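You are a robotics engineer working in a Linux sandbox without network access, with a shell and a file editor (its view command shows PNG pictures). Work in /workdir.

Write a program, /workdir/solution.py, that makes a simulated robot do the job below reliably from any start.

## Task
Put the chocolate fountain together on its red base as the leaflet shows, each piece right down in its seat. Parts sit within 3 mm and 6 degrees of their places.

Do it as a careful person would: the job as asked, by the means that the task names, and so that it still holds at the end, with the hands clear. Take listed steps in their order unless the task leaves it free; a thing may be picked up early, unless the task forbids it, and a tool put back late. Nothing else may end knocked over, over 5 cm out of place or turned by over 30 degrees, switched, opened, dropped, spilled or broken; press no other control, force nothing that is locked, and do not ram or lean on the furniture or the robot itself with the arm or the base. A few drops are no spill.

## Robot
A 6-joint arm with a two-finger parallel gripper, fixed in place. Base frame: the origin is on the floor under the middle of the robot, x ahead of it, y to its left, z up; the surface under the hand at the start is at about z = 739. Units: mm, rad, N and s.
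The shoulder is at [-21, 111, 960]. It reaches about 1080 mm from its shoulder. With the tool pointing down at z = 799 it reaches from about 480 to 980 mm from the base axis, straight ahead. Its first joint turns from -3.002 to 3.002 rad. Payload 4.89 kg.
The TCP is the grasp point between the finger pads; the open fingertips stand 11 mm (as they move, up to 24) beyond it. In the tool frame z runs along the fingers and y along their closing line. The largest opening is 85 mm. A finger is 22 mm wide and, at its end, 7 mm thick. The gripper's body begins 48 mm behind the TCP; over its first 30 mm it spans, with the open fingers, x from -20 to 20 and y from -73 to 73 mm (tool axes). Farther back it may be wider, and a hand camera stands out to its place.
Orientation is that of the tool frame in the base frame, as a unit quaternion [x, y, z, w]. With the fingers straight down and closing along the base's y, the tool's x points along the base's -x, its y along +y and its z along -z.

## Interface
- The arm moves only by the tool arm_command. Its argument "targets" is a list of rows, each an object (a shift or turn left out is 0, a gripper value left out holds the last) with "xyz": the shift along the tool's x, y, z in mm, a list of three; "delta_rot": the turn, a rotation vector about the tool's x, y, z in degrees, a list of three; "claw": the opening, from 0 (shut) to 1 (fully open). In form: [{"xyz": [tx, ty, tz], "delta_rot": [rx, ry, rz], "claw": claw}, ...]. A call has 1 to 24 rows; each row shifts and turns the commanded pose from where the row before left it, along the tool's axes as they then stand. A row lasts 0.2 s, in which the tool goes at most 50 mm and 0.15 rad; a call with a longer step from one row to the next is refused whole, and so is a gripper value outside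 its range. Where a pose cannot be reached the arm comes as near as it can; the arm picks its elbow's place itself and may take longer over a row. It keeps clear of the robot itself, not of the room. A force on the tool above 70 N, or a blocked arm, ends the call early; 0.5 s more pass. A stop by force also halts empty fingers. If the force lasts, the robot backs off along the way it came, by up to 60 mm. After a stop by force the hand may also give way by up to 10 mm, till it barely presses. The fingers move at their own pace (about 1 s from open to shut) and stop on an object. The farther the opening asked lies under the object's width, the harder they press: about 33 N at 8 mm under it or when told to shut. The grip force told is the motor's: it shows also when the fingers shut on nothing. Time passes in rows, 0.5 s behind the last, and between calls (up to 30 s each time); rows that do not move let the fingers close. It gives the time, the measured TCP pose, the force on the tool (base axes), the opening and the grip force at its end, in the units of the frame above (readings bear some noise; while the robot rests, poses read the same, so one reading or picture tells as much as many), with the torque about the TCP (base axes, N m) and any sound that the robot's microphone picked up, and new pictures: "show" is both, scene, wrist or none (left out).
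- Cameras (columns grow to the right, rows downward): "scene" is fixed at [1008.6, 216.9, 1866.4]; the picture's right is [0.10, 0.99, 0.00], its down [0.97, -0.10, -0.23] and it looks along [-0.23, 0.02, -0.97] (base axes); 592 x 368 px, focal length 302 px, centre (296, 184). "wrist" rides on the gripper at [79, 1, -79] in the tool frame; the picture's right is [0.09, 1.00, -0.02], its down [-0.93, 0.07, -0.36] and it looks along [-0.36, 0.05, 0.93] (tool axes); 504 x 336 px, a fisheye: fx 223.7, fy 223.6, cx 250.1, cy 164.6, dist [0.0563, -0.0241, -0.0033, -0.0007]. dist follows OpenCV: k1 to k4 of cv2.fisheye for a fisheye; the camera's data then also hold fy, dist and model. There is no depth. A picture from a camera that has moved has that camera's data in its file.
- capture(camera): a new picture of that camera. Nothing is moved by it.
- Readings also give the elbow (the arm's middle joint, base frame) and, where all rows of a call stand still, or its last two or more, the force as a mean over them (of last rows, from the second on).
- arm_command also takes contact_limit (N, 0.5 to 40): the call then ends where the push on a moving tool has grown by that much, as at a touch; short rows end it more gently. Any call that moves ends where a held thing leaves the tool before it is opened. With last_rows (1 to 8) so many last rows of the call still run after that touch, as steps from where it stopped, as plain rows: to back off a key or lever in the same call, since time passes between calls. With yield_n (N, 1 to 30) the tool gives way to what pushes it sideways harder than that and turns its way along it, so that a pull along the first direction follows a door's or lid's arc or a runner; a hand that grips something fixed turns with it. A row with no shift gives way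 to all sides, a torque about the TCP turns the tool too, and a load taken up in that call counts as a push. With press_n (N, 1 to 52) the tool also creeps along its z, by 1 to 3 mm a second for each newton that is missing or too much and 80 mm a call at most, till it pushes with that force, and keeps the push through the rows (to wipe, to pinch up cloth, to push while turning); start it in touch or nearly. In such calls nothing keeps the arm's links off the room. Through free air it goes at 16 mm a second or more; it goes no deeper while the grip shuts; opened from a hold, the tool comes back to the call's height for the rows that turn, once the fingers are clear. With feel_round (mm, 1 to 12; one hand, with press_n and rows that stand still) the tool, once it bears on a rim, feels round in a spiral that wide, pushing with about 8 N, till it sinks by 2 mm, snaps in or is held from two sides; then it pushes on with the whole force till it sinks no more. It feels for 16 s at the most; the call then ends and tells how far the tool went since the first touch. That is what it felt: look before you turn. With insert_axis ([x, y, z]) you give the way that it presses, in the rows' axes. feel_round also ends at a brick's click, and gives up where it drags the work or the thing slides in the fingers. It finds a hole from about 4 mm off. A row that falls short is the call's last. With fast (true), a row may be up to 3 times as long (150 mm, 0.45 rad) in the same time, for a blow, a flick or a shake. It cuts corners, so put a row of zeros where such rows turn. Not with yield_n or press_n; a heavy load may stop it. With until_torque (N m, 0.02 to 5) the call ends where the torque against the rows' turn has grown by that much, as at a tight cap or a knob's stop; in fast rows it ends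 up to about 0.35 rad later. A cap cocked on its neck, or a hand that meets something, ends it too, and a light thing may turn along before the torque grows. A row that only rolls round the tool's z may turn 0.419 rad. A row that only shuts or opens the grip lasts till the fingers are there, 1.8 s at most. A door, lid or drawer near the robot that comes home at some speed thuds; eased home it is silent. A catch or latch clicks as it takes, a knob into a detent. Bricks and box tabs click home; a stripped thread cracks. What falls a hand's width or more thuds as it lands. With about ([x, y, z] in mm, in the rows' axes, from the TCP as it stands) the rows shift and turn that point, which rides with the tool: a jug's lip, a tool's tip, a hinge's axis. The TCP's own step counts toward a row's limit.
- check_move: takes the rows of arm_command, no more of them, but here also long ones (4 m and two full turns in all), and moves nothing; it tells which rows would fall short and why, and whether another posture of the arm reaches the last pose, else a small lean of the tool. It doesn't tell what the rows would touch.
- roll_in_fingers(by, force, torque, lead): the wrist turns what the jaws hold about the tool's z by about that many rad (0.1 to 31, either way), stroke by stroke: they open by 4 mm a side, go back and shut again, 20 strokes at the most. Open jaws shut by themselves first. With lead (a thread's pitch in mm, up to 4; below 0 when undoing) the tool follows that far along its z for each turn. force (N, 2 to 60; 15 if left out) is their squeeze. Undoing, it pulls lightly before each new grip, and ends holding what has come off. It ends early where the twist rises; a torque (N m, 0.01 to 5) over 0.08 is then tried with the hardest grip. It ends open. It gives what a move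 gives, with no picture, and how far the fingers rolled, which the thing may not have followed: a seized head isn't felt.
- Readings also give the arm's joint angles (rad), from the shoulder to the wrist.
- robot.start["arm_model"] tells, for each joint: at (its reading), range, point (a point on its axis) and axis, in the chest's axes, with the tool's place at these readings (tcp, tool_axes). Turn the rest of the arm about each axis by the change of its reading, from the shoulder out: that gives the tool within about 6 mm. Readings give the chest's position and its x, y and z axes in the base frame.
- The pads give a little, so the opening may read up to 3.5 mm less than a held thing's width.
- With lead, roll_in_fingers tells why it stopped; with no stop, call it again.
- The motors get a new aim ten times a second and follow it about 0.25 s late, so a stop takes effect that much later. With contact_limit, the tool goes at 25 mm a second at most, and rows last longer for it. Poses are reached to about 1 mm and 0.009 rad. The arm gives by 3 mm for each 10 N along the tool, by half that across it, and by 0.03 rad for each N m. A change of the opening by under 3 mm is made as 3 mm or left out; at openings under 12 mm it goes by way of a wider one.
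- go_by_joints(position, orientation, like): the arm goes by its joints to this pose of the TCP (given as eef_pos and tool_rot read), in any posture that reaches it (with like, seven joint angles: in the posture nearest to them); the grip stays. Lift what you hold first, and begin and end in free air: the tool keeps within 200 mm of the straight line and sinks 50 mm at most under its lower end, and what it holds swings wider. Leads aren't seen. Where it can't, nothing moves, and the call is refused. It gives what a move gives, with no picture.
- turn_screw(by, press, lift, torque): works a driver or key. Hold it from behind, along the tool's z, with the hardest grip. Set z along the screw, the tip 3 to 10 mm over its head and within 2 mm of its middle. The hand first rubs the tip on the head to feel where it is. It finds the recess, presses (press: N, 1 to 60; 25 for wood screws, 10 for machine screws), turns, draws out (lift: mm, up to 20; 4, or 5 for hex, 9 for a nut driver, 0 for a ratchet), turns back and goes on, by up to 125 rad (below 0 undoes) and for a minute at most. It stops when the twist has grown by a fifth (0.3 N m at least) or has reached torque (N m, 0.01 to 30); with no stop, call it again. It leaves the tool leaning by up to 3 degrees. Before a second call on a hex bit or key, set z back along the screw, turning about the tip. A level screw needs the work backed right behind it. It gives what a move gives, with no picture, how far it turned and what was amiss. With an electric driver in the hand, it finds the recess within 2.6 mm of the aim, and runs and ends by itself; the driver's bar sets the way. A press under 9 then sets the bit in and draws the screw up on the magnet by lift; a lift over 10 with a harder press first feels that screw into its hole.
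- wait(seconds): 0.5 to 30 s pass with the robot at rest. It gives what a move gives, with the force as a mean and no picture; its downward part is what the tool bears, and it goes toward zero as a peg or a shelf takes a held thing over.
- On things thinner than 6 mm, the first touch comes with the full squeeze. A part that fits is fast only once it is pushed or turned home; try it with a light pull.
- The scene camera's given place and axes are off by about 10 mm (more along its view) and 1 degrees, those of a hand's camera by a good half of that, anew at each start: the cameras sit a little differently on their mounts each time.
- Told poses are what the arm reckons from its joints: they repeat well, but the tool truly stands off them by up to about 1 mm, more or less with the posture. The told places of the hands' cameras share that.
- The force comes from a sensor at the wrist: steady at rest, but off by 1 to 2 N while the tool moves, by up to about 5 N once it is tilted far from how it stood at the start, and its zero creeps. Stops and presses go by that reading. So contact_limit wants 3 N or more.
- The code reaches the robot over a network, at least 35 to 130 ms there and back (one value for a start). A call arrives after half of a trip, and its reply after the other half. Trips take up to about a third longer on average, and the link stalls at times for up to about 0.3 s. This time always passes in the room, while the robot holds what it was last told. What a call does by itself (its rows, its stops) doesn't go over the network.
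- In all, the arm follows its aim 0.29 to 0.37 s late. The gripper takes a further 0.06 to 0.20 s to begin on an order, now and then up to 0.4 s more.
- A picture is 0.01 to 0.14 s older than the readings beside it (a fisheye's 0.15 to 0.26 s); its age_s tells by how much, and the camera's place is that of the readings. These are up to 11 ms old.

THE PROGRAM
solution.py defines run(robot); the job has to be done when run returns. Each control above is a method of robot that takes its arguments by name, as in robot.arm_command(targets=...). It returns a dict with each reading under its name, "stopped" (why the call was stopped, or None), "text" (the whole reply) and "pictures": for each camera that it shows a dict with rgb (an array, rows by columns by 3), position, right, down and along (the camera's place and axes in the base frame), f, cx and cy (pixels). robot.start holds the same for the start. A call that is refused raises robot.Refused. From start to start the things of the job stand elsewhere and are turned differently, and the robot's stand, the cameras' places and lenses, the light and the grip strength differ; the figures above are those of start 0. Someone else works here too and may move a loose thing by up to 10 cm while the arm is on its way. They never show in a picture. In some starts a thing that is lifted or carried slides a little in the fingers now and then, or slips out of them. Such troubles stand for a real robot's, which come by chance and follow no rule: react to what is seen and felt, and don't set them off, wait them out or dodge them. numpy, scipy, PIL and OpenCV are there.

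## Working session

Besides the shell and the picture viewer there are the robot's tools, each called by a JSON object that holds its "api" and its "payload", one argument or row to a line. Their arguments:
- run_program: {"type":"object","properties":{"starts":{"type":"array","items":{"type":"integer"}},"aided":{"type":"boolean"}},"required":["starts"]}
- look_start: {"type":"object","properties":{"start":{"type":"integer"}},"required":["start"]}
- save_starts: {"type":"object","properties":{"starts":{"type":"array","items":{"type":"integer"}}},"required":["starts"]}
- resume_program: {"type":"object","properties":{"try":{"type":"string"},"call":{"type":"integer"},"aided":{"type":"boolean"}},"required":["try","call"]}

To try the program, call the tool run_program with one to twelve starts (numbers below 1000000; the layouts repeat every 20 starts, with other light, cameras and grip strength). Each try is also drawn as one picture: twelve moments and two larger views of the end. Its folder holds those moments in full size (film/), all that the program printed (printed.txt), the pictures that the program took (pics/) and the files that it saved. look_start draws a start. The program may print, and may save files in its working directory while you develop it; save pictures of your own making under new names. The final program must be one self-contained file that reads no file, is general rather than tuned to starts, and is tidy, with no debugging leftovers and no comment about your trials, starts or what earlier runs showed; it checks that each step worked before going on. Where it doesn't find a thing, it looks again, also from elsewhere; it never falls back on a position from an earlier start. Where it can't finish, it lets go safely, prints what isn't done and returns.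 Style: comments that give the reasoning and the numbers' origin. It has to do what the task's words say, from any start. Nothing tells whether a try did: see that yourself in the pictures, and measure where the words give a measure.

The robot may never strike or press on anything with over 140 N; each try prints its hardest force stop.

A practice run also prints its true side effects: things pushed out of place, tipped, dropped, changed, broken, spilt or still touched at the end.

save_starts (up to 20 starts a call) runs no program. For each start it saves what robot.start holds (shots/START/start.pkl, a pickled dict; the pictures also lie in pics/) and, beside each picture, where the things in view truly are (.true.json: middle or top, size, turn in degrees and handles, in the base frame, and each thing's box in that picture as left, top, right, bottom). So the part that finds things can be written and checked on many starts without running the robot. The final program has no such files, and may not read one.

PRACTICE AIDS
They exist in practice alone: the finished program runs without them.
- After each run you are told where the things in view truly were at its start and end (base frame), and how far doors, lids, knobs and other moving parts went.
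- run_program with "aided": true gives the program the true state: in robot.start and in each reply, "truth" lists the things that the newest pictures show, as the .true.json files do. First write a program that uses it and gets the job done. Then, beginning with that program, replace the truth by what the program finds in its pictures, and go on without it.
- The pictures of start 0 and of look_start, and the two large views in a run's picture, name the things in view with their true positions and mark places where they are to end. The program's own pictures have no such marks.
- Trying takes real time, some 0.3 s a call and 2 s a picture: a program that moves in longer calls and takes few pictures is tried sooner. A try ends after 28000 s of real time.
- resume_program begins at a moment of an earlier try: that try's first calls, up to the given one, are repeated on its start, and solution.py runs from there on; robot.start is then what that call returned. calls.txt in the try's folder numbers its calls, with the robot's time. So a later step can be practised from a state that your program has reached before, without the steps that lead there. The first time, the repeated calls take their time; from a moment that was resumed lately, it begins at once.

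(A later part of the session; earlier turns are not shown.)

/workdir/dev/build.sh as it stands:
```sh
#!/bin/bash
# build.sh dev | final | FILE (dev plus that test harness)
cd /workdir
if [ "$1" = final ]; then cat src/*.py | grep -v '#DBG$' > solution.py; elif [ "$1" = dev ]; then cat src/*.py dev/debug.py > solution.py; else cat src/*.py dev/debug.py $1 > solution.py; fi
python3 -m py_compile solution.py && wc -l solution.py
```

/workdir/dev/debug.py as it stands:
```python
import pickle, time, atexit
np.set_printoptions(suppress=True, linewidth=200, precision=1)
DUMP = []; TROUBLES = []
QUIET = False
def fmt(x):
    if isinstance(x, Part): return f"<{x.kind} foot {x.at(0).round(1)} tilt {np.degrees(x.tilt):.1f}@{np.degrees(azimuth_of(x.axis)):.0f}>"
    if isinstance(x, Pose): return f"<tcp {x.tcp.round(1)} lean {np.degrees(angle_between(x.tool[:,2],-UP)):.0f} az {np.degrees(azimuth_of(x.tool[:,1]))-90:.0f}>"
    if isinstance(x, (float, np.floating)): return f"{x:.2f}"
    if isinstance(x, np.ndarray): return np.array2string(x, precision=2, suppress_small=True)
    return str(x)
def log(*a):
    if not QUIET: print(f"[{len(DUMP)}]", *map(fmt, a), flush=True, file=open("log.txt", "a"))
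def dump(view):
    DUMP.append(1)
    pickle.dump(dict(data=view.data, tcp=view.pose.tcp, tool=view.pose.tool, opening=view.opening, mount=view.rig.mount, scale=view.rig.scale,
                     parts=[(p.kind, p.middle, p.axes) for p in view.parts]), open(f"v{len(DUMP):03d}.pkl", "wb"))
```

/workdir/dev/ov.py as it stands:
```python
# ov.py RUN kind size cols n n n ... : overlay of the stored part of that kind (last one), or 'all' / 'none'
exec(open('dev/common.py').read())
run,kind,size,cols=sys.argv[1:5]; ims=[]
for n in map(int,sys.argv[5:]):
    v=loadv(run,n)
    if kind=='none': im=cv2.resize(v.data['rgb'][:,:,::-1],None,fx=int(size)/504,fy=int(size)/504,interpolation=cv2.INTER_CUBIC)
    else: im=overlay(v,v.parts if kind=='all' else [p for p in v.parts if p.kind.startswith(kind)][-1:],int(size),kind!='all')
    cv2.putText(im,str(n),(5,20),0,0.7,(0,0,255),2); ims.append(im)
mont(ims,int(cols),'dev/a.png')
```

{"api": "run_program", "payload": {
  "starts": [2040,3061,4082,5103,6124,7145,8166,9187]
}}

```text
start 2040: the program ran to its end; ended at 890 s after 603 calls; force stops 0; side effects: none; picture: runs/027_start2040/film.png
truly, at the start (base frame, mm): fountain motor base middle [770.0, 209.0, 790.0], turned -177.0 degrees; fountain basin middle [682.0, -114.0, 769.0], turned 31.0 degrees; fountain auger middle [601.0, 177.0, 833.0], turned 19.0 degrees; column piece middle [734.0, 62.0, 771.0], turned 12.0 degrees; large fountain tier middle [602.0, 426.0, 768.0], turned -30.0 degrees; column piece middle [822.0, 545.0, 771.0], turned 36.0 degrees; medium fountain tier middle [917.0, 377.0, 757.0], turned -24.0 degrees; column piece middle [811.0, -167.0, 771.0], turned -106.0 degrees; small fountain tier middle [620.0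, 240.0, 768.0], turned 123.0 degrees; fountain crown middle [823.0, 8.0, 765.0], turned -6.0 degrees; teal t-shirt middle [446.0, -43.0, 772.0], its own corners (two of the hem, then the upper outer ends) [[420.0, -33.0, 773.0], [442.0, -78.0, 740.0], [471.0, 18.0, 740.0], [496.0, -155.0, 740.0]], the middle of its top edge [495.0, -65.0, 741.0], 18% lying open
truly, at the end (base frame, mm): fountain motor base middle [770.0, 209.0, 790.0], turned -177.0 degrees; fountain basin middle [770.0, 209.0, 825.0], turned 102.0 degrees; large fountain tier middle [770.0, 209.0, 865.0], turned -126.0 degrees; medium fountain tier middle [769.0, 209.0, 916.0], turned 28.0 degrees; column piece middle [769.0, 209.0, 946.0], turned -119.0 degrees; small fountain tier middle [769.0, 209.0, 968.0], turned 99.0 degrees; fountain crown middle [769.0, 209.0, 991.0], turned -35.0 degrees; teal parts board middle [710.0, 153.0, 752.0], turned 90.0 degrees; chocolate fountain leaflet middle [446.0, 471.0, 872.0], turned 89.0 degrees; teal t-shirt middle [446.0, -43.0, 772.0], its own corners (two of the hem, then the upper outer ends) [[420.0, -33.0, 773.0], [442.0, -78.0, 740.0], [471.0, 18.0, 740.0], [496.0, -155.0, 740.0]], the middle of its top edge [495.0, -65.0, 741.0], 18% lying open
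Trouble: the column piece does not lie as it was seen before.
Trouble: the column piece slipped out of the fingers.
Trouble: the column piece does not lie as it was seen before.
The fountain is put together; each piece was felt and seen to sit in its seat.

start 3061: the program ran to its end; ended at 745 s after 489 calls; force stops 0; side effects: none; picture: runs/027_start3061/film.png
truly, at the start (base frame, mm): fountain motor base middle [754.0, 208.0, 796.0], turned -164.0 degrees; fountain basin middle [666.0, -197.0, 774.0], turned 28.0 degrees; fountain auger middle [581.0, 118.0, 839.0], turned 78.0 degrees; column piece middle [729.0, 26.0, 776.0], turned -145.0 degrees; large fountain tier middle [603.0, 415.0, 773.0], turned 118.0 degrees; column piece middle [870.0, 479.0, 764.0], turned -118.0 degrees; medium fountain tier middle [831.0, 328.0, 773.0], turned 63.0 degrees; column piece middle [794.0, -85.0, 776.0], turned 136.0 degrees; small fountain tier middle [588.0, -22.0, 773.0], turned -28.0 degrees; fountain crown middle [806.0, -253.0, 770.0], turned -116.0 degrees; teal parts board middle [696.0, 107.0, 756.0], turned 89.0 degrees; teal t-shirt middle [424.0, -100.0, 776.0], its own corners (two of the hem, then the upper outer ends) [[398.0, -89.0, 776.0], [419.0, -134.0, 744.0], [449.0, -39.0, 744.0], [472.0, -212.0, 744.0]], the middle of its top edge [472.0, -122.0, 744.0], 18% lying open; chocolate fountain leaflet middle [427.0, 468.0, 875.0], turned 86.0 degrees
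truly, at the end (base frame, mm): fountain motor base middle [754.0, 208.0, 796.0], turned -164.0 degrees; fountain basin middle [754.0, 207.0, 832.0], turned 76.0 degrees; large fountain tier middle [755.0, 208.0, 873.0], turned 35.0 degrees; medium fountain tier middle [754.0, 207.0, 926.0], turned 145.0 degrees; column piece middle [754.0, 207.0, 956.0], turned 3.0 degrees; small fountain tier middle [755.0, 208.0, 979.0], turned 80.0 degrees; fountain crown middle [755.0, 208.0, 1004.0], turned -82.0 degrees; teal parts board middle [696.0, 107.0, 756.0], turned 89.0 degrees; chocolate fountain leaflet middle [427.0, 468.0, 875.0], turned 86.0 degrees
truly, parts that move: heated airer key slides from 0 (shut) to 2 (open) mm: -0 at the start, -0 to -0 on the way, -0 at the end
Trouble: the column piece does not lie as it was seen before.
The fountain is put together; each piece was felt and seen to sit in its seat.

start 4082: the program ran to its end; ended at 1040 s after 662 calls; force stops 0; side effects: none; picture: runs/027_start4082/film.png
truly, at the start (base frame, mm): fountain motor base middle [804.0, 48.0, 800.0], turned 67.0 degrees; fountain basin middle [689.0, -329.0, 778.0], turned 180.0 degrees; fountain auger middle [645.0, 78.0, 842.0], turned -12.0 degrees; column piece middle [758.0, -143.0, 780.0], turned -178.0 degrees; large fountain tier middle [719.0, 218.0, 777.0], turned 36.0 degrees; column piece middle [960.0, 441.0, 769.0], turned -128.0 degrees; medium fountain tier middle [886.0, 276.0, 777.0], turned 22.0 degrees; column piece middle [879.0, -256.0, 769.0], turned -119.0 degrees; small fountain tier middle [618.0, -194.0, 777.0], turned -145.0 degrees; fountain crown middle [881.0, -167.0, 763.0], turned -102.0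 degrees; teal t-shirt middle [444.0, -115.0, 781.0], its own corners (two of the hem, then the upper outer ends) [[420.0, -99.0, 782.0], [433.0, -147.0, 749.0], [480.0, -59.0, 749.0], [472.0, -234.0, 749.0]], the middle of its top edge [488.0, -145.0, 750.0], 18% lying open
truly, at the end (base frame, mm): fountain motor base middle [804.0, 48.0, 800.0], turned 67.0 degrees; fountain basin middle [804.0, 48.0, 835.0], turned -70.0 degrees; fountain auger middle [804.0, 48.0, 908.0], turned -1.0 degrees; large fountain tier middle [804.0, 48.0, 876.0], turned 126.0 degrees; medium fountain tier middle [804.0, 48.0, 927.0], turned 19.0 degrees; column piece middle [804.0, 48.0, 956.0], turned 78.0 degrees; small fountain tier middle [804.0, 48.0, 978.0], turned 147.0 degrees; fountain crown middle [804.0, 49.0, 1002.0], turned -72.0 degrees; teal parts board middle [748.0, 41.0, 761.0], turned 79.0 degrees; chocolate fountain leaflet middle [545.0, 403.0, 881.0], turned 75.0 degrees; teal t-shirt middle [444.0, -115.0, 781.0], its own corners (two of the hem, then the upper outer ends) [[420.0, -99.0, 782.0], [433.0, -147.0, 749.0], [480.0, -59.0, 749.0], [472.0, -234.0, 749.0]], the middle of its top edge [488.0, -145.0, 750.0], 18% lying open
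Trouble: the basin slipped out of the fingers.
Trouble: the column piece slipped out of the fingers.
The fountain is put together; each piece was felt and seen to sit in its seat.

start 5103: the program ran to its end; ended at 951 s after 622 calls; force stops 0; side effects: none; picture: runs/027_start5103/film.png
truly, at the start (base frame, mm): fountain motor base middle [806.0, -108.0, 798.0], turned -109.0 degrees; fountain basin middle [631.0, -406.0, 776.0], turned 36.0 degrees; fountain auger middle [652.0, -92.0, 840.0], turned -14.0 degrees; column piece middle [770.0, -224.0, 778.0], turned -91.0 degrees; large fountain tier middle [759.0, 227.0, 775.0], turned 164.0 degrees; column piece middle [917.0, 199.0, 778.0], turned -137.0 degrees; medium fountain tier middle [930.0, 55.0, 773.0], turned -15.0 degrees; column piece middle [880.0, -352.0, 767.0], turned -166.0 degrees; small fountain tier middle [620.0, -239.0, 775.0], turned 122.0 degrees; fountain crown middle [783.0, -575.0, 761.0], turned -31.0 degrees; teal t-shirt middle [440.0, -287.0, 780.0], its own corners (two of the hem, then the upper outer ends) [[416.0, -271.0, 780.0], [428.0, -320.0, 748.0], [477.0, -233.0, 748.0], [464.0, -407.0, 748.0]], the middle of its top edge [483.0, -319.0, 748.0], 18% lying open; chocolate fountain leaflet middle [537.0, 174.0, 879.0], turned 76.0 degrees; teal parts board middle [745.0, -125.0, 759.0], turned 78.0 degrees
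truly, at the end (base frame, mm): fountain motor base middle [806.0, -108.0, 798.0], turned -109.0 degrees; fountain basin middle [806.0, -108.0, 832.0], turned 109.0 degrees; large fountain tier middle [806.0, -108.0, 873.0], turned 78.0 degrees; medium fountain tier middle [805.0, -107.0, 923.0], turned 5.0 degrees; column piece middle [805.0, -107.0, 952.0], turned -165.0 degrees; small fountain tier middle [805.0, -107.0, 974.0], turned -56.0 degrees; fountain crown middle [804.0, -108.0, 998.0], turned -142.0 degrees; teal parts board middle [745.0, -125.0, 759.0], turned 78.0 degrees; chocolate fountain leaflet middle [537.0, 174.0, 879.0], turned 76.0 degrees; teal t-shirt middle [440.0, -287.0, 780.0], its own corners (two of the hem, then the upper outer ends) [[416.0, -271.0, 780.0], [428.0, -320.0, 748.0], [477.0, -233.0, 748.0], [464.0, -407.0, 748.0]], the middle of its top edge [483.0, -319.0, 748.0], 18% lying open
Trouble: the column piece does not lie as it was seen before.
Trouble: the crown slipped out of the fingers.
Trouble: the crown does not lie as it was seen before.
The fountain is put together; each piece was felt and seen to sit in its seat.

start 6124: the program ran to its end; ended at 969 s after 663 calls; force stops 0; side effects: none; picture: runs/027_start6124/film.png
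truly, at the start (base frame, mm): fountain motor base middle [670.0, -126.0, 792.0], turned 148.0 degrees; fountain basin middle [541.0, -418.0, 771.0], turned 125.0 degrees; fountain auger middle [531.0, -103.0, 834.0], turned 135.0 degrees; column piece middle [667.0, -279.0, 772.0], turned -99.0 degrees; large fountain tier middle [629.0, 105.0, 770.0], turned -19.0 degrees; column piece middle [869.0, 282.0, 759.0], turned 162.0 degrees; medium fountain tier middle [843.0, 48.0, 766.0], turned 153.0 degrees; column piece middle [746.0, -360.0, 761.0], turned 171.0 degrees; small fountain tier middle [522.0, -254.0, 770.0], turned 35.0 degrees; fountain crown middle [697.0, -579.0, 756.0], turned -61.0 degrees; teal t-shirt middle [324.0, -285.0, 774.0], its own corners (two of the hem, then the upper outer ends) [[301.0, -269.0, 774.0], [312.0, -318.0, 742.0], [363.0, -232.0, 742.0], [347.0, -406.0, 742.0]], the middle of its top edge [367.0, -318.0, 742.0], 18% lying open; teal parts board middle [635.0, -144.0, 753.0], turned 76.0 degrees
truly, at the end (base frame, mm): fountain motor base middle [670.0, -126.0, 792.0], turned 148.0 degrees; fountain basin middle [669.0, -126.0, 827.0], turned 151.0 degrees; large fountain tier middle [669.0, -126.0, 867.0], turned 65.0 degrees; medium fountain tier middle [669.0, -125.0, 918.0], turned 167.0 degrees; column piece middle [669.0, -125.0, 947.0], turned 143.0 degrees; small fountain tier middle [669.0, -125.0, 969.0], turned -83.0 degrees; fountain crown middle [669.0, -124.0, 993.0], turned -14.0 degrees; teal parts board middle [635.0, -143.0, 753.0], turned 76.0 degrees; chocolate fountain leaflet middle [453.0, 242.0, 873.0], turned 76.0 degrees; teal t-shirt middle [324.0, -285.0, 774.0], its own corners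 (two of the hem, then the upper outer ends) [[301.0, -269.0, 774.0], [312.0, -318.0, 742.0], [363.0, -232.0, 742.0], [347.0, -406.0, 742.0]], the middle of its top edge [367.0, -318.0, 742.0], 18% lying open
Trouble: the column piece slipped out of the fingers.
Trouble: the column piece cannot be seated as it is held.
Trouble: the column piece does not lie as it was seen before.
Trouble: the large tier slipped out of the fingers.
The fountain is put together; each piece was felt and seen to sit in its seat.

start 7145: the program ran to its end; ended at 682 s after 456 calls; force stops 0; side effects: none; picture: runs/027_start7145/film.png
truly, at the start (base frame, mm): fountain motor base middle [751.0, -104.0, 795.0], turned 88.0 degrees; fountain basin middle [649.0, -426.0, 773.0], turned 39.0 degrees; fountain auger middle [622.0, -56.0, 838.0], turned 131.0 degrees; column piece middle [766.0, -231.0, 775.0], turned 36.0 degrees; large fountain tier middle [743.0, 235.0, 772.0], turned -108.0 degrees; column piece middle [853.0, 269.0, 775.0], turned -144.0 degrees; medium fountain tier middle [952.0, 53.0, 761.0], turned -150.0 degrees; column piece middle [869.0, -287.0, 764.0], turned 142.0 degrees; small fountain tier middle [654.0, -227.0, 772.0], turned 30.0 degrees; fountain crown middle [883.0, -395.0, 758.0], turned -123.0 degrees; chocolate fountain leaflet middle [535.0, 227.0, 876.0], turned 79.0 degrees
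truly, at the end (base frame, mm): fountain motor base middle [751.0, -104.0, 795.0], turned 88.0 degrees; fountain basin middle [752.0, -104.0, 830.0], turned 102.0 degrees; large fountain tier middle [752.0, -104.0, 871.0], turned 165.0 degrees; medium fountain tier middle [752.0, -104.0, 923.0], turned -101.0 degrees; column piece middle [752.0, -104.0, 952.0], turned 123.0 degrees; small fountain tier middle [752.0, -105.0, 975.0], turned -48.0 degrees; fountain crown middle [752.0, -105.0, 998.0], turned -106.0 degrees; teal parts board middle [728.0, -95.0, 756.0], turned 77.0 degrees; chocolate fountain leaflet middle [535.0, 227.0, 876.0], turned 79.0 degrees; teal t-shirt middle [432.0, -240.0, 776.0], its own corners (two of the hem, then the upper outer ends) [[409.0, -224.0, 776.0], [420.0, -273.0, 744.0], [470.0, -186.0, 744.0], [457.0, -360.0, 744.0]], the middle of its top edge [475.0, -272.0, 744.0], 18% lying open
The fountain is put together; each piece was felt and seen to sit in its seat.

start 8166: the program ran to its end; ended at 2860 s after 1917 calls; force stops 0; side effects: none; picture: runs/027_start8166/film.png
truly, at the start (base frame, mm): fountain motor base middle [820.0, 104.0, 785.0], turned -16.0 degrees; fountain basin middle [670.0, -253.0, 764.0], turned -93.0 degrees; fountain auger middle [619.0, 25.0, 827.0], turned 80.0 degrees; column piece middle [763.0, -113.0, 765.0], turned -59.0 degrees; large fountain tier middle [665.0, 307.0, 763.0], turned 78.0 degrees; column piece middle [880.0, 412.0, 765.0], turned -115.0 degrees; medium fountain tier middle [872.0, 288.0, 763.0], turned 78.0 degrees; column piece middle [916.0, -222.0, 754.0], turned -58.0 degrees; small fountain tier middle [624.0, -98.0, 763.0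], turned 145.0 degrees; fountain crown middle [866.0, -130.0, 749.0], turned -19.0 degrees; chocolate fountain leaflet middle [476.0, 385.0, 866.0], turned 90.0 degrees
truly, at the end (base frame, mm): fountain motor base middle [826.0, 102.0, 785.0], turned -16.0 degrees; fountain basin middle [827.0, 101.0, 820.0], turned -15.0 degrees; fountain auger middle [827.0, 101.0, 892.0], turned 83.0 degrees; large fountain tier middle [827.0, 101.0, 860.0], turned -19.0 degrees; medium fountain tier middle [827.0, 100.0, 910.0], turned 127.0 degrees; column piece middle [916.0, -222.0, 754.0], turned -58.0 degrees; small fountain tier middle [625.0, -99.0, 763.0], turned 145.0 degrees; fountain crown middle [869.0, -130.0, 749.0], turned -19.0 degrees; teal parts board middle [733.0, 31.0, 746.0], turned 86.0 degrees
Trouble: the medium tier does not go into its seat.
Trouble: the medium tier does not go into its seat.
Trouble: the medium tier does not go into its seat.
Trouble: the medium tier does not go into its seat.
Trouble: the medium tier does not go into its seat.
Trouble: the medium tier does not go into its seat.
Trouble: the medium tier does not go into its seat.
Trouble: the medium tier does not go into its seat.
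Trouble: there is no clear way for the arm.
Trouble: the medium tier does not go into its seat.
Not done: putting on the medium tier, putting on the column piece, putting on the small tier, putting on the crown, the last check.

start 9187: the program ran to its end; ended at 684 s after 451 calls; force stops 0; side effects: none; picture: runs/027_start9187/film.png
truly, at the start (base frame, mm): fountain motor base middle [743.0, 106.0, 798.0], turned 104.0 degrees; fountain basin middle [621.0, -266.0, 776.0], turned -151.0 degrees; fountain auger middle [551.0, 64.0, 842.0], turned 90.0 degrees; column piece middle [776.0, -113.0, 778.0], turned -40.0 degrees; large fountain tier middle [568.0, 342.0, 775.0], turned 76.0 degrees; column piece middle [843.0, 413.0, 766.0], turned 160.0 degrees; medium fountain tier middle [828.0, 290.0, 770.0], turned -141.0 degrees; column piece middle [805.0, -258.0, 767.0], turned 3.0 degrees; small fountain tier middle [574.0, -83.0, 775.0], turned 150.0 degrees; fountain crown middle [864.0, -178.0, 760.0], turned -118.0 degrees; chocolate fountain leaflet middle [386.0, 409.0, 877.0], turned 89.0 degrees
truly, at the end (base frame, mm): fountain motor base middle [743.0, 106.0, 798.0], turned 104.0 degrees; fountain basin middle [743.0, 106.0, 834.0], turned -103.0 degrees; large fountain tier middle [743.0, 106.0, 876.0], turned -9.0 degrees; medium fountain tier middle [742.0, 106.0, 929.0], turned -124.0 degrees; column piece middle [742.0, 106.0, 959.0], turned 45.0 degrees; small fountain tier middle [742.0, 106.0, 982.0], turned -178.0 degrees; fountain crown middle [742.0, 106.0, 1007.0], turned -82.0 degrees; teal parts board middle [653.0, 63.0, 758.0], turned 90.0 degrees; chocolate fountain leaflet middle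 [386.0, 409.0, 877.0], turned 89.0 degrees
The fountain is put together; each piece was felt and seen to sit in its seat.
```

```bash
cd /workdir; ls runs/027_start8166; ls runs/027_start8166/pics | wc -l; ls runs/027_start8166/pics | sed -n 150,200p | tr '\n' ' '; sed -n 285,380p runs/027_start8166/calls.txt | cut -c1-140 | tr '\n' ';'
```

```text
calls.txt
film
film.png
pics
printed.txt
solution.py
858
1207_wrist.png 1213_wrist.json 1213_wrist.png 1216_wrist.json 1216_wrist.png 1219_wrist.json 1219_wrist.png 1223_wrist.json 1223_wrist.png 1226_wrist.json 1226_wrist.png 1229_wrist.json 1229_wrist.png 122_wrist.json 122_wrist.png 1232_wrist.json 1232_wrist.png 1235_wrist.json 1235_wrist.png 1238_wrist.json 1238_wrist.png 1241_wrist.json 1241_wrist.png 1244_wrist.json 1244_wrist.png 1247_wrist.json 1247_wrist.png 1251_wrist.json 1251_wrist.png 1254_wrist.json 1254_wrist.png 1257_wrist.json 1257_wrist.png 1260_wrist.json 1260_wrist.png 1265_wrist.json 1265_wrist.png 126_wrist.json 126_wrist.png 1271_wrist.json 1271_wrist.png 1277_wrist.json 1277_wrist.png 1283_wrist.json 1283_wrist.png 1290_wrist.json 1290_wrist.png 1296_wrist.json 1296_wrist.png 129_wrist.json 129_wrist.png 285 452.4 s capture;286 454.4 s arm_command;287 455.5 s wait;288 455.6 s capture;289 459.1 s arm_command;290 462.9 s arm_command;291 464.0 s wait;292 464.1 s capture;293 465.4 s arm_command;294 466.4 s arm_command;295 468.0 s arm_command;296 471.7 s arm_command;297 472.8 s wait;298 472.9 s capture;299 474.2 s arm_command;300 475.6 s arm_command;301 477.8 s arm_command;302 481.4 s arm_command;303 482.5 s wait;304 482.6 s capture;305 483.9 s arm_command;306 484.9 s arm_command;307 487.1 s arm_command;308 490.7 s arm_command;309 491.8 s wait;310 491.9 s capture;311 493.2 s arm_command;312 494.2 s arm_command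;313 496.2 s arm_command;314 499.8 s arm_command;315 500.9 s wait;316 501.0 s capture;317 502.3 s arm_command;318 503.3 s arm_command;319 505.4 s arm_command;320 509.2 s arm_command;321 510.3 s wait;322 510.4 s capture;323 511.8 s arm_command;324 512.8 s arm_command;325 515.0 s arm_command;326 518.6 s arm_command;327 519.7 s wait;328 519.8 s capture;329 521.1 s arm_command;330 522.1 s arm_command;331 525.3 s arm_command;332 526.5 s wait;333 526.6 s capture;334 527.9 s arm_command;335 528.9 s arm_command;336 531.3 s arm_command;337 535.1 s arm_command;338 536.2 s wait;339 536.3 s capture;340 537.7 s arm_command;341 538.7 s arm_command;342 540.2 s arm_command;343 544.1 s arm_command;344 545.2 s wait;345 545.3 s capture;346 546.6 s arm_command;347 547.6 s arm_command;348 549.2 s arm_command;349 553.0 s arm_command;350 554.2 s wait;351 554.3 s capture;352 555.6 s arm_command;353 556.6 s arm_command;354 558.2 s arm_command;355 562.0 s arm_command;356 563.1 s wait;357 563.2 s capture;358 564.5 s arm_command;359 565.9 s arm_command;360 567.5 s arm_command;361 571.3 s arm_command;362 572.4 s wait;363 572.5 s capture;364 573.9 s arm_command;365 575.2 s arm_command;366 576.8 s arm_command;367 580.6 s arm_command;368 581.8 s wait;369 581.9 s capture;370 583.2 s arm_command;371 584.2 s arm_command;372 585.7 s arm_command;373 589.5 s arm_command;374 590.6 s wait;375 590.8 s capture;376 592.1 s arm_command;377 593.1 s arm_command;378 594.5 s arm_command;379 598.3 s arm_command;380 599.4 s wait;
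```

View /workdir/runs/027_start8166/film.png

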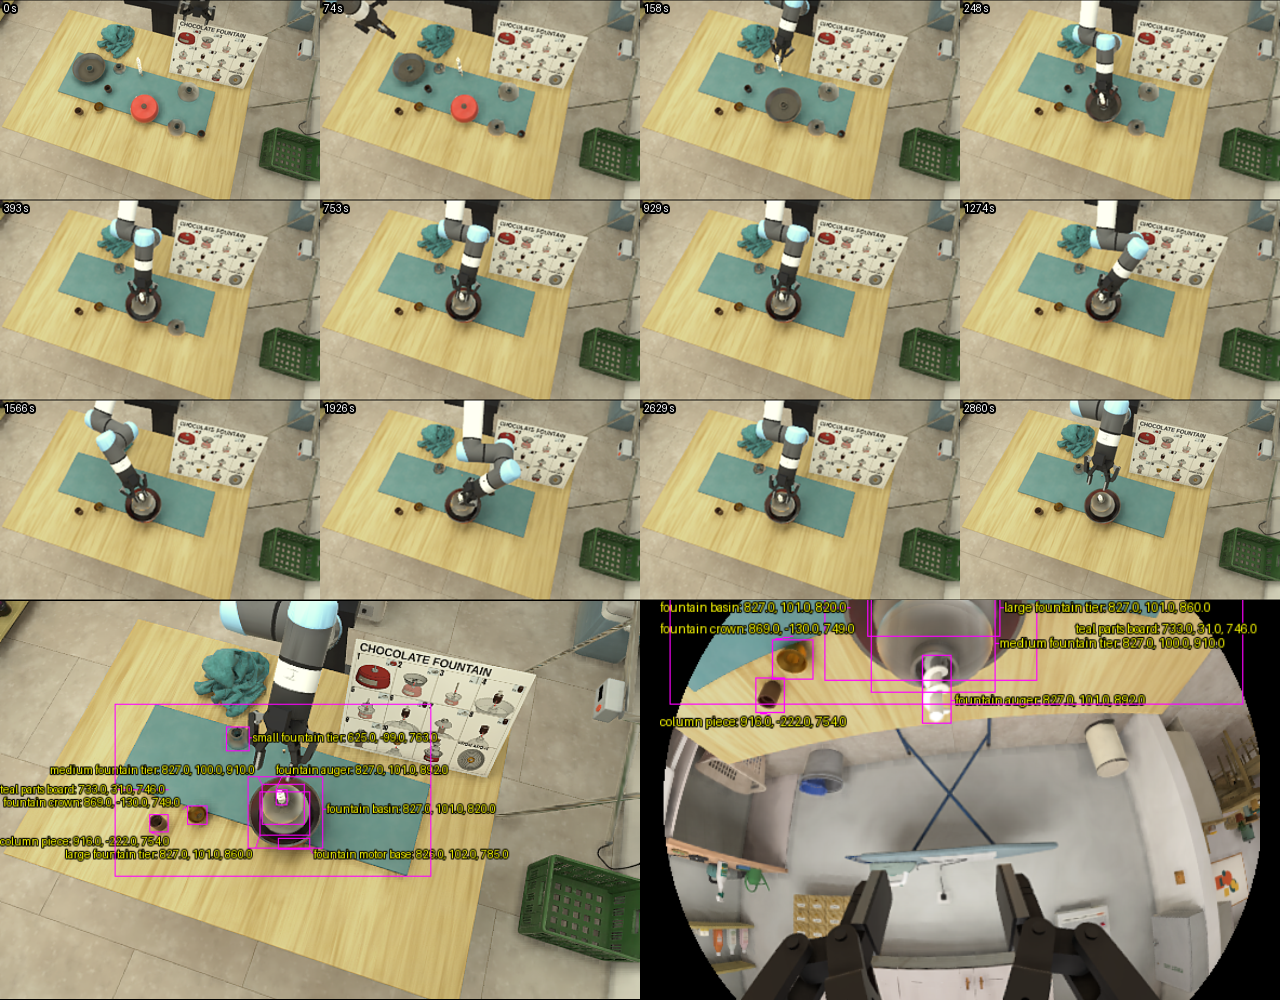

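```bash
cd /workdir && cp solution.py dev/final_v1.py && dev/build.sh dev
```

```text
1606 solution.py
```

{"api": "run_program", "payload": {
  "starts": [8166,10208,11229,12250,13271,14292]
}}

```text
start 8166: the program ran to its end; ended at 685 s after 451 calls; force stops 0; side effects: none; picture: runs/028_start8166/film.png
truly, at the start (base frame, mm): fountain motor base middle [820.0, 104.0, 785.0], turned -16.0 degrees; fountain basin middle [670.0, -253.0, 764.0], turned -93.0 degrees; fountain auger middle [619.0, 25.0, 827.0], turned 80.0 degrees; column piece middle [763.0, -113.0, 765.0], turned -59.0 degrees; large fountain tier middle [665.0, 307.0, 763.0], turned 78.0 degrees; column piece middle [880.0, 412.0, 765.0], turned -115.0 degrees; medium fountain tier middle [872.0, 288.0, 763.0], turned 78.0 degrees; column piece middle [916.0, -222.0, 754.0], turned -58.0 degrees; small fountain tier middle [624.0, -98.0, 763.0], turned 145.0 degrees; fountain crown middle [866.0, -130.0, 749.0], turned -19.0 degrees; chocolate fountain leaflet middle [476.0, 385.0, 866.0], turned 90.0 degrees
truly, at the end (base frame, mm): fountain motor base middle [819.0, 104.0, 785.0], turned -16.0 degrees; fountain basin middle [819.0, 103.0, 820.0], turned -18.0 degrees; large fountain tier middle [819.0, 104.0, 860.0], turned -2.0 degrees; medium fountain tier middle [819.0, 104.0, 911.0], turned 96.0 degrees; column piece middle [819.0, 104.0, 940.0], turned -67.0 degrees; small fountain tier middle [819.0, 104.0, 962.0], turned -124.0 degrees; fountain crown middle [819.0, 104.0, 985.0], turned 15.0 degrees; teal parts board middle [731.0, 31.0, 746.0], turned 86.0 degrees; chocolate fountain leaflet middle [476.0, 385.0, 866.0], turned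 90.0 degrees
The fountain is put together; each piece was felt and seen to sit in its seat.

start 10208: the program ran to its end; ended at 333 s after 247 calls; force stops 0; side effects: none; picture: runs/028_start10208/film.png
truly, at the start (base frame, mm): fountain motor base middle [716.0, 133.0, 786.0], turned -150.0 degrees; fountain basin middle [616.0, -223.0, 764.0], turned 134.0 degrees; fountain auger middle [574.0, 61.0, 831.0], turned -154.0 degrees; column piece middle [691.0, -43.0, 766.0], turned -40.0 degrees; large fountain tier middle [612.0, 438.0, 763.0], turned -41.0 degrees; column piece middle [899.0, 479.0, 751.0], turned -91.0 degrees; medium fountain tier middle [759.0, 356.0, 763.0], turned -169.0 degrees; column piece middle [840.0, -174.0, 754.0], turned 81.0 degrees; small fountain tier middle [588.0, -59.0, 763.0], turned 3.0 degrees; fountain crown middle [775.0, -71.0, 760.0], turned 75.0 degrees; teal parts board middle [662.0, 73.0, 745.0], turned 88.0 degrees; teal t-shirt middle [387.0, -129.0, 765.0], its own corners (two of the hem, then the upper outer ends) [[361.0, -118.0, 765.0], [381.0, -163.0, 733.0], [414.0, -69.0, 733.0], [433.0, -242.0, 733.0]], the middle of its top edge [435.0, -152.0, 733.0], 18% lying open
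truly, at the end (base frame, mm): fountain motor base middle [715.0, 135.0, 786.0], turned -149.0 degrees; fountain basin middle [716.0, 134.0, 823.0], turned -177.0 degrees; fountain auger middle [574.0, 61.0, 831.0], turned -154.0 degrees; column piece middle [691.0, -43.0, 766.0], turned -40.0 degrees; large fountain tier middle [612.0, 438.0, 763.0], turned -41.0 degrees; column piece middle [899.0, 479.0, 751.0], turned -91.0 degrees; medium fountain tier middle [759.0, 356.0, 763.0], turned -169.0 degrees; column piece middle [840.0, -174.0, 754.0], turned 81.0 degrees; small fountain tier middle [588.0, -59.0, 763.0], turned 3.0 degrees; fountain crown middle [775.0, -71.0, 760.0], turned 75.0 degrees; teal parts board middle [662.0, 73.0, 745.0], turned 88.0 degrees
Trouble: the basin is not right down in its seat.
Trouble: the basin is not right down in its seat.
Trouble: the basin is not right down in its seat.
Not done: putting on the basin, putting on the auger, putting on the column piece, putting on the large tier, putting on the column piece, putting on the medium tier, putting on the column piece, putting on the small tier, putting on the crown, the last check.

start 11229: the program ran to its end; ended at 666 s after 454 calls; force stops 0; side effects: none; picture: runs/028_start11229/film.png
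truly, at the start (base frame, mm): fountain motor base middle [659.0, 293.0, 799.0], turned 83.0 degrees; fountain basin middle [671.0, -100.0, 777.0], turned 138.0 degrees; fountain auger middle [518.0, 248.0, 843.0], turned 97.0 degrees; column piece middle [692.0, 135.0, 779.0], turned 9.0 degrees; large fountain tier middle [464.0, 577.0, 776.0], turned 123.0 degrees; column piece middle [645.0, 644.0, 779.0], turned -26.0 degrees; medium fountain tier middle [742.0, 512.0, 771.0], turned 179.0 degrees; column piece middle [831.0, 51.0, 767.0], turned -27.0 degrees; small fountain tier middle [591.0, 39.0, 776.0], turned -19.0 degrees; fountain crown middle [849.0, -41.0, 762.0], turned -151.0 degrees; teal parts board middle [622.0, 255.0, 759.0], turned 104.0 degrees; teal t-shirt middle [408.0, 5.0, 779.0], its own corners (two of the hem, then the upper outer ends) [[379.0, 10.0, 780.0], [411.0, -29.0, 747.0], [418.0, 71.0, 747.0], [481.0, -92.0, 747.0]], the middle of its top edge [460.0, -5.0, 748.0], 18% lying open
truly, at the end (base frame, mm): fountain motor base middle [659.0, 293.0, 799.0], turned 83.0 degrees; fountain basin middle [659.0, 293.0, 835.0], turned -152.0 degrees; large fountain tier middle [659.0, 293.0, 877.0], turned 46.0 degrees; medium fountain tier middle [658.0, 293.0, 930.0], turned -134.0 degrees; column piece middle [658.0, 294.0, 960.0], turned 24.0 degrees; small fountain tier middle [659.0, 294.0, 982.0], turned -89.0 degrees; fountain crown middle [658.0, 294.0, 1007.0], turned -109.0 degrees; teal parts board middle [622.0, 254.0, 759.0], turned 104.0 degrees; teal t-shirt middle [408.0, 5.0, 779.0], its own corners (two of the hem, then the upper outer ends) [[379.0, 10.0, 780.0], [411.0, -29.0, 747.0], [418.0, 71.0, 747.0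], [481.0, -92.0, 747.0]], the middle of its top edge [460.0, -5.0, 748.0], 18% lying open; chocolate fountain leaflet middle [268.0, 559.0, 879.0], turned 101.0 degrees
The fountain is put together; each piece was felt and seen to sit in its seat.

start 12250: the program ran to its end; ended at 663 s after 328 calls; force stops 0; side effects: none; picture: runs/028_start12250/film.png
truly, at the start (base frame, mm): fountain motor base middle [683.0, 160.0, 800.0], turned -62.0 degrees; fountain basin middle [674.0, -166.0, 778.0], turned -131.0 degrees; fountain auger middle [556.0, 145.0, 843.0], turned -77.0 degrees; column piece middle [795.0, 23.0, 780.0], turned -106.0 degrees; large fountain tier middle [556.0, 437.0, 777.0], turned -153.0 degrees; column piece middle [643.0, 533.0, 780.0], turned -89.0 degrees; medium fountain tier middle [730.0, 386.0, 777.0], turned 69.0 degrees; column piece middle [870.0, -26.0, 769.0], turned -11.0 degrees; small fountain tier middle [668.0, -26.0, 777.0], turned -96.0 degrees; fountain crown middle [863.0, -137.0, 763.0], turned 48.0 degrees; chocolate fountain leaflet middle [359.0, 473.0, 880.0], turned 98.0 degrees
truly, at the end (base frame, mm): fountain motor base middle [694.0, 162.0, 800.0], turned -64.0 degrees; fountain basin middle [706.0, 160.0, 843.0], turned -80.0 degrees; fountain auger middle [916.0, 263.0, 757.0], turned -40.0 degrees; column piece middle [796.0, 23.0, 780.0], turned -106.0 degrees; large fountain tier middle [557.0, 437.0, 777.0], turned -153.0 degrees; column piece middle [644.0, 533.0, 780.0], turned -89.0 degrees; medium fountain tier middle [731.0, 386.0, 777.0], turned 69.0 degrees; column piece middle [870.0, -26.0, 769.0], turned -11.0 degrees; small fountain tier middle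 [669.0, -26.0, 777.0], turned -96.0 degrees; fountain crown middle [863.0, -137.0, 763.0], turned 48.0 degrees; teal parts board middle [666.0, 137.0, 761.0], turned 96.0 degrees
Trouble: the auger does not go into its seat.
Trouble: the auger has turned in the fingers.
Trouble: there is no clear way for the arm.
Trouble: there is no clear way for the arm.
Trouble: there is no clear way for the arm.
Not done: putting on the auger, putting on the column piece, putting on the large tier, putting on the column piece, putting on the medium tier, putting on the column piece, putting on the small tier, putting on the crown, the last check.

start 13271: the program ran to its end; ended at 711 s after 483 calls; force stops 0; side effects: none; picture: runs/028_start13271/film.png
truly, at the start (base frame, mm): fountain motor base middle [869.0, -63.0, 792.0], turned 86.0 degrees; fountain basin middle [700.0, -365.0, 770.0], turned -163.0 degrees; fountain auger middle [679.0, -65.0, 835.0], turned -19.0 degrees; column piece middle [848.0, -235.0, 772.0], turned -114.0 degrees; large fountain tier middle [776.0, 176.0, 769.0], turned 116.0 degrees; column piece middle [1020.0, 311.0, 760.0], turned -11.0 degrees; medium fountain tier middle [971.0, 129.0, 769.0], turned -102.0 degrees; column piece middle [882.0, -287.0, 772.0], turned -146.0 degrees; small fountain tier middle [691.0, -183.0, 769.0], turned -159.0 degrees; fountain crown middle [922.0, -402.0, 754.0], turned 132.0 degrees; teal t-shirt middle [484.0, -258.0, 772.0], its own corners (two of the hem, then the upper outer ends) [[460.0, -243.0, 773.0], [474.0, -291.0, 740.0], [520.0, -203.0, 740.0], [513.0, -377.0, 740.0]], the middle of its top edge [528.0, -289.0, 741.0], 18% lying open; teal parts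 board middle [804.0, -79.0, 752.0], turned 81.0 degrees
truly, at the end (base frame, mm): fountain motor base middle [869.0, -63.0, 792.0], turned 86.0 degrees; fountain basin middle [870.0, -64.0, 827.0], turned -92.0 degrees; large fountain tier middle [870.0, -64.0, 869.0], turned 39.0 degrees; medium fountain tier middle [869.0, -64.0, 921.0], turned -99.0 degrees; column piece middle [870.0, -64.0, 951.0], turned -176.0 degrees; small fountain tier middle [869.0, -64.0, 973.0], turned 93.0 degrees; fountain crown middle [868.0, -64.0, 997.0], turned 153.0 degrees; teal parts board middle [804.0, -79.0, 752.0], turned 81.0 degrees; chocolate fountain leaflet middle [579.0, 232.0, 872.0], turned 77.0 degrees
The fountain is put together; each piece was felt and seen to sit in its seat.

start 14292: the program ran to its end; ended at 929 s after 608 calls; force stops 0; side effects: none; picture: runs/028_start14292/film.png
truly, at the start (base frame, mm): fountain motor base middle [636.0, 428.0, 803.0], turned 56.0 degrees; fountain basin middle [631.0, 37.0, 780.0], turned -142.0 degrees; fountain auger middle [509.0, 334.0, 847.0], turned -86.0 degrees; column piece middle [688.0, 258.0, 782.0], turned -73.0 degrees; large fountain tier middle [502.0, 575.0, 779.0], turned -163.0 degrees; column piece middle [633.0, 819.0, 782.0], turned 132.0 degrees; medium fountain tier middle [655.0, 655.0, 779.0], turned -11.0 degrees; column piece middle [749.0, 127.0, 782.0], turned 31.0 degrees; small fountain tier middle [616.0, 210.0, 779.0], turned -151.0 degrees; fountain crown middle [853.0, 49.0, 764.0], turned 21.0 degrees; chocolate fountain leaflet middle [252.0, 635.0, 881.0], turned 102.0 degrees
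truly, at the end (base frame, mm): fountain motor base middle [636.0, 428.0, 803.0], turned 56.0 degrees; fountain basin middle [637.0, 428.0, 839.0], turned -91.0 degrees; fountain auger middle [636.0, 428.0, 917.0], turned -73.0 degrees; large fountain tier middle [636.0, 428.0, 882.0], turned -43.0 degrees; column piece middle [667.0, 873.0, 767.0], turned 146.0 degrees; medium fountain tier middle [636.0, 428.0, 936.0], turned 110.0 degrees; small fountain tier middle [616.0, 210.0, 779.0], turned -151.0 degrees; fountain crown middle [853.0, 49.0, 764.0], turned 21.0 degrees; chocolate fountain leaflet middle [252.0, 635.0, 881.0], turned 102.0 degrees; teal parts board middle [603.0, 373.0, 761.0], turned 103.0 degrees
Trouble: the column piece slipped out of the fingers.
Trouble: the large tier slipped out of the fingers.
Trouble: the column piece slipped out of the fingers.
Trouble: the medium tier slipped out of the fingers.
Trouble: the hand cannot get at the column piece.
Trouble: the hand cannot get at the column piece.
Trouble: the hand cannot get at the column piece.
Not done: putting on the column piece, putting on the small tier, putting on the crown, the last check.
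```

```bash
cd /workdir; grep -v "cand\|stock" runs/028_start10208/log.txt | cut -c1-190 | head -70; python3 dev/ov.py runs/028_start10208 none 420 3 18 21 22 23 38 39
```

```text
[11] rig [-4.63  0.5  -5.87 -0.44 -1.53  3.16] 1.0533
[11]   <base foot [715.5 132.9 743.8] tilt 0.2@-0> 0.86
[11]   <column piece foot [691.3 -43.4 743.9] tilt 0.3@96> 0.89
[11]   <column piece foot [ 839.3 -174.1  731.9] tilt 2.3@-50> 0.85
[11]   <column piece foot [877.7 478.8 749.7] tilt 90.8@1> 0.84
[11]   <crown foot [774.6 -72.  743.6] tilt 1.6@23> 0.83
[11]   <large tier foot [612.  437.1 743.6] tilt 0.0@-13> 0.74
[11]   <medium tier foot [758.2 355.1 743.5] tilt 0.1@-130> 0.71
[11]   <small tier foot [587.9 -59.5 743.9] tilt 0.4@48> 0.70
[11]   <basin foot [ 615.7 -223.5  744.4] tilt 0.7@83> 0.70
[11]   <auger foot [573.4  60.9 739. ] tilt 0.1@-20> 0.65
[12] pick <basin foot [ 615.7 -223.5  744.4] tilt 0.7@83> <tcp [ 611.7 -220.1  778.3] lean 25 az -37> gap 60
[13]   seen <basin foot [ 615.4 -222.9  744.6] tilt 0.3@97> 0.63
[14]   seen <basin foot [ 615.5 -222.8  744.4] tilt 0.2@106> 0.73
[15]   seen <basin foot [ 615.5 -222.7  744.4] tilt 0.1@80> 0.83
[16]   held 0.76 d [ 0.21  0.36 -0.07] rot [-0.13  0.1   0.06] <basin foot [ 615.3 -222.2  744.4] tilt 0.2@8> w 39.90 F [-0.38, 0.61, 1.27]
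[17]   held 0.74 d [ 0.13 -0.29 -0.2 ] rot [-0.04 -0.01  0.02] <basin foot [ 615.3 -222.8  814.6] tilt 0.1@-4> w 39.90 F [-0.05, 0.04, -1.3]
[18]   held 0.77 d [ 0.09 -0.13  0.25] rot [-0.01  0.08  0.01] <basin foot [716.4 132.9 903.5] tilt 0.2@-87> w 39.90 F [0.84, 0.51, -1.9]
[18]   fountain base 0.45 [-2.68 -0.37  0.  ]
[18]   seen <base foot [714.5 132.9 748.9] tilt 0.7@41> 0.47
[18]  stage 31.00 nudge [0. 0. 0.] 25 arrived True off [-1.2  -0.68 30.38] push 0.10
[19]   held 0.77 d [-0.26  0.29 -0.2 ] rot [-0.    0.03  0.  ] <basin foot [713.9 132.9 838.9] tilt 0.2@-80> w 39.90 F [0.1, 0.92, -1.75]
[19]  stage 14.00 nudge [0. 0. 0.] 25 arrived True off [ 0.25  0.44 14.15] push 0.30
[20]   held 0.77 d [-0.08 -0.24  0.16] rot [-0.    0.04  0.  ] <basin foot [715.5 133.6 822.3] tilt 0.3@64> w 39.90 F [0.62, 1.0, -1.46]
[20]  stage -5 nudge [0. 0. 0.] 6.40 arrived True off [ 0.62 -0.13 -4.46] push 2.30
[21]   held 0.83 d [-0.06  0.23  0.05] rot [ 0.02  0.02 -0.01] <basin foot [715.8 133.5 803.7] tilt 0.2@20> w 39.90 F [0.28, 0.84, 0.32]
[21]  stage -5 nudge [1.5 0.  0. ] 6.40 arrived True off [ 0.8  -0.07 -3.83] push 2.50
[22]   held 0.76 d [ 0.15 -0.01 -0.26] rot [-0.12  0.43  0.06] <basin foot [715.6 133.2 804.5] tilt 0.4@-42> w 39.90 F [-3.14, 1.14, 0.36]
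[22]  stage -5 nudge [0.75 1.3  0.  ] 6.40 arrived True off [ 1.17  0.6  -2.33] push 2.60
[23]   held 0.74 d [ 0.66 -0.02  0.01] rot [-0.31  1.18  0.15] <basin foot [715.7 133.9 805.5] tilt 0.9@9> w 39.90 F [-1.02, -1.33, 0.83]
[23]  stage -5 nudge [-0.75  1.3   0.  ] 6.40 arrived True off [-0.08  0.81 -3.44] push 2.60
[24]   held 0.80 d [ 0.26 -0.11 -0.12] rot [ 0.02  0.54 -0.01] <basin foot [714.8 134.1 804.8] tilt 0.5@44> w 39.90 F [1.4, -4.48, 0.72]
[24]  stage -5 nudge [-1.5  0.   0. ] 6.40 arrived True off [-1.53  0.37 -2.8 ] push 3.30
[25]   held 0.82 d [-0.63  0.17  0.69] rot [ 0.22 -0.58 -0.11] <basin foot [714.4 134.1 804.8] tilt 0.9@171> w 39.60 F [4.38, -2.76, 1.75]
[25]  stage -5 nudge [-0.75 -1.3   0.  ] 6.40 arrived True off [-0.49 -0.42 -4.6 ] push 2.60
[26]   held 0.76 d [-0.53 -0.2  -0.14] rot [ 0.01  0.01 -0.01] <basin foot [715.1 132.9 804. ] tilt 0.1@-176> w 39.30 F [-1.22, 3.87, 0.98]
[26]  stage -5 nudge [ 0.75 -1.3   0.  ] 6.40 arrived True off [ 0.38 -0.59 -3.04] push 3.00
[27]   held 0.71 d [0.02 0.32 0.  ] rot [-0.18  0.54  0.09] <basin foot [715.4 133.1 805.2] tilt 0.7@-11> w 39.30 F [-4.27, 6.49, 1.12]
[27]  stage -5 nudge [0. 0. 0.] 26.40 arrived True off [ 0.36 -0.36 -2.58] push 2.10
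[28]   held 0.78 d [ 0.19 -0.28  0.27] rot [-0.06  0.43  0.03] <basin foot [715.6 132.8 805.3] tilt 0.5@40> w 39.30 F [-2.02, 4.27, 0.0]
[28]  stage -5 nudge [1.5 0.  0. ] 26.40 arrived True off [ 1.04 -0.41 -3.62] push 2.80
[29]   held 0.66 d [ 0.15  0.25 -0.34] rot [-0.12  0.7   0.06] <basin foot [715.8 133.2 804.7] tilt 0.4@-13> w 39.30 F [-5.78, 1.92, 0.99]
[29]  stage -5 nudge [0.75 1.3  0.  ] 26.40 arrived True off [ 1.05  0.57 -2.86] push 3.10
[30]   held 0.65 d [ 0.18 -0.25  0.01] rot [ 0.02  0.73 -0.02] <basin foot [716.1 133.7 805.3] tilt 0.8@43> w 39.30 F [-6.12, -3.08, 1.15]
[30]  stage -5 nudge [-0.75  1.3   0.  ] 26.40 arrived True off [ 0.7  0.6 -2.6] push 3.00
[31]   held 0.67 d [-0.16  0.23 -0.01] rot [-0.03  0.1   0.02] <basin foot [715.8 134.3 805.6] tilt 0.2@151> w 39.30 F [1.45, -6.48, 1.29]
[31]  stage -5 nudge [-1.5  0.   0. ] 26.40 arrived True off [-0.72  0.73 -1.81] push 2.70
[32]   held 0.48 d [-0.27 -0.1   0.33] rot [ 0.06 -0.52 -0.03] <basin foot [714.8 134.1 806.3] tilt 0.9@-160> w 39.30 F [9.56, -0.24, 0.78]
[34]   released <basin foot [714.8 134.1 806.3] tilt 0.9@-160> -> 0.79 <basin foot [714.5 133.8 803.7] tilt 0.1@62>
[34] SEATED? basin [-0.59  0.43 -4.53] [-0.58  0.46 -4.53] 0.08 t 179.20
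[34] TROUBLE the basin is not right down in its seat
[39]   fountain base 0.49 [ 0.84  0.84 -0.  ]
[43] pick <basin foot [714.5 133.8 803.7] tilt 0.1@62> <tcp [709.5 134.2 837.6] lean 25 az -3> gap 7.32
[44]   seen <basin foot [714.7 133.8 803.7] tilt 0.1@133> 0.67
[45]   seen <basin foot [714.7 133.8 803.8] tilt 0.1@144> 0.75
[46]   seen <basin foot [714.8 133.9 803.7] tilt 0.1@158> 0.81
[47]   held 0.81 d [0.01 0.28 0.09] rot [ 0.01  0.24 -0.  ] <basin foot [714.7 134.2 803.6] tilt 0.1@16> w 40.50 F [0.04, 0.35, 1.1]
[47]  stage -5 nudge [0. 0. 0.] 6.00 arrived True off [-0.    0.05 -4.36] push 2.80
[48]   held 0.83 d [ 0.14 -0.04  0.09] rot [ 0.18  0.04 -0.09] <basin foot [715.  133.4 803.7] tilt 0.2@4> w 40.50 F [0.51, 0.95, 3.53]
[48]  stage -5 nudge [1.5 0.  0. ] 6.00 arrived True off [ 0.87  0.17 -3.4 ] push 0.10
[49]   held 0.77 d [ 0.29 -0.14 -0.4 ] rot [-0.01  0.77  0.  ] <basin foot [715.7 133.5 805. ] tilt 0.8@5> w 40.50 F [-5.26, 1.77, 0.91]
[49]  stage -5 nudge [0.75 1.3  0.  ] 6.00 arrived True off [ 1.1   0.7  -2.79] push 0.50
[50]   held 0.70 d [ 0.33  0.27 -0.58] rot [-0.07  1.02  0.04] <basin foot [715.7 134.4 805.8] tilt 0.9@-13> w 40.50 F [-4.59, -1.08, 1.2]
[52]   released <basin foot [715.7 134.4 805.8] tilt 0.9@-13> -> 0.81 <basin foot [715.8 134.3 803.9] tilt 0.1@-2>
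[52] SEATED? basin [ 0.65  0.88 -4.3 ] [ 0.7   0.88 -4.3 ] 0.15 t 253.70
[52] TROUBLE the basin is not right down in its seat
[57]   fountain base 0.57 [ 0.27 -0.84 -0.  ]
[61] pick <basin foot [715.8 134.3 803.9] tilt 0.1@-2> <tcp [711.6 137.1 837.8] lean 25 az -33> gap 8.01
[62]   seen <basin foot [715.9 134.3 803.9] tilt 0.1@90> 0.69
[63]   seen <basin foot [716.  134.3 803.9] tilt 0.1@133> 0.73
```

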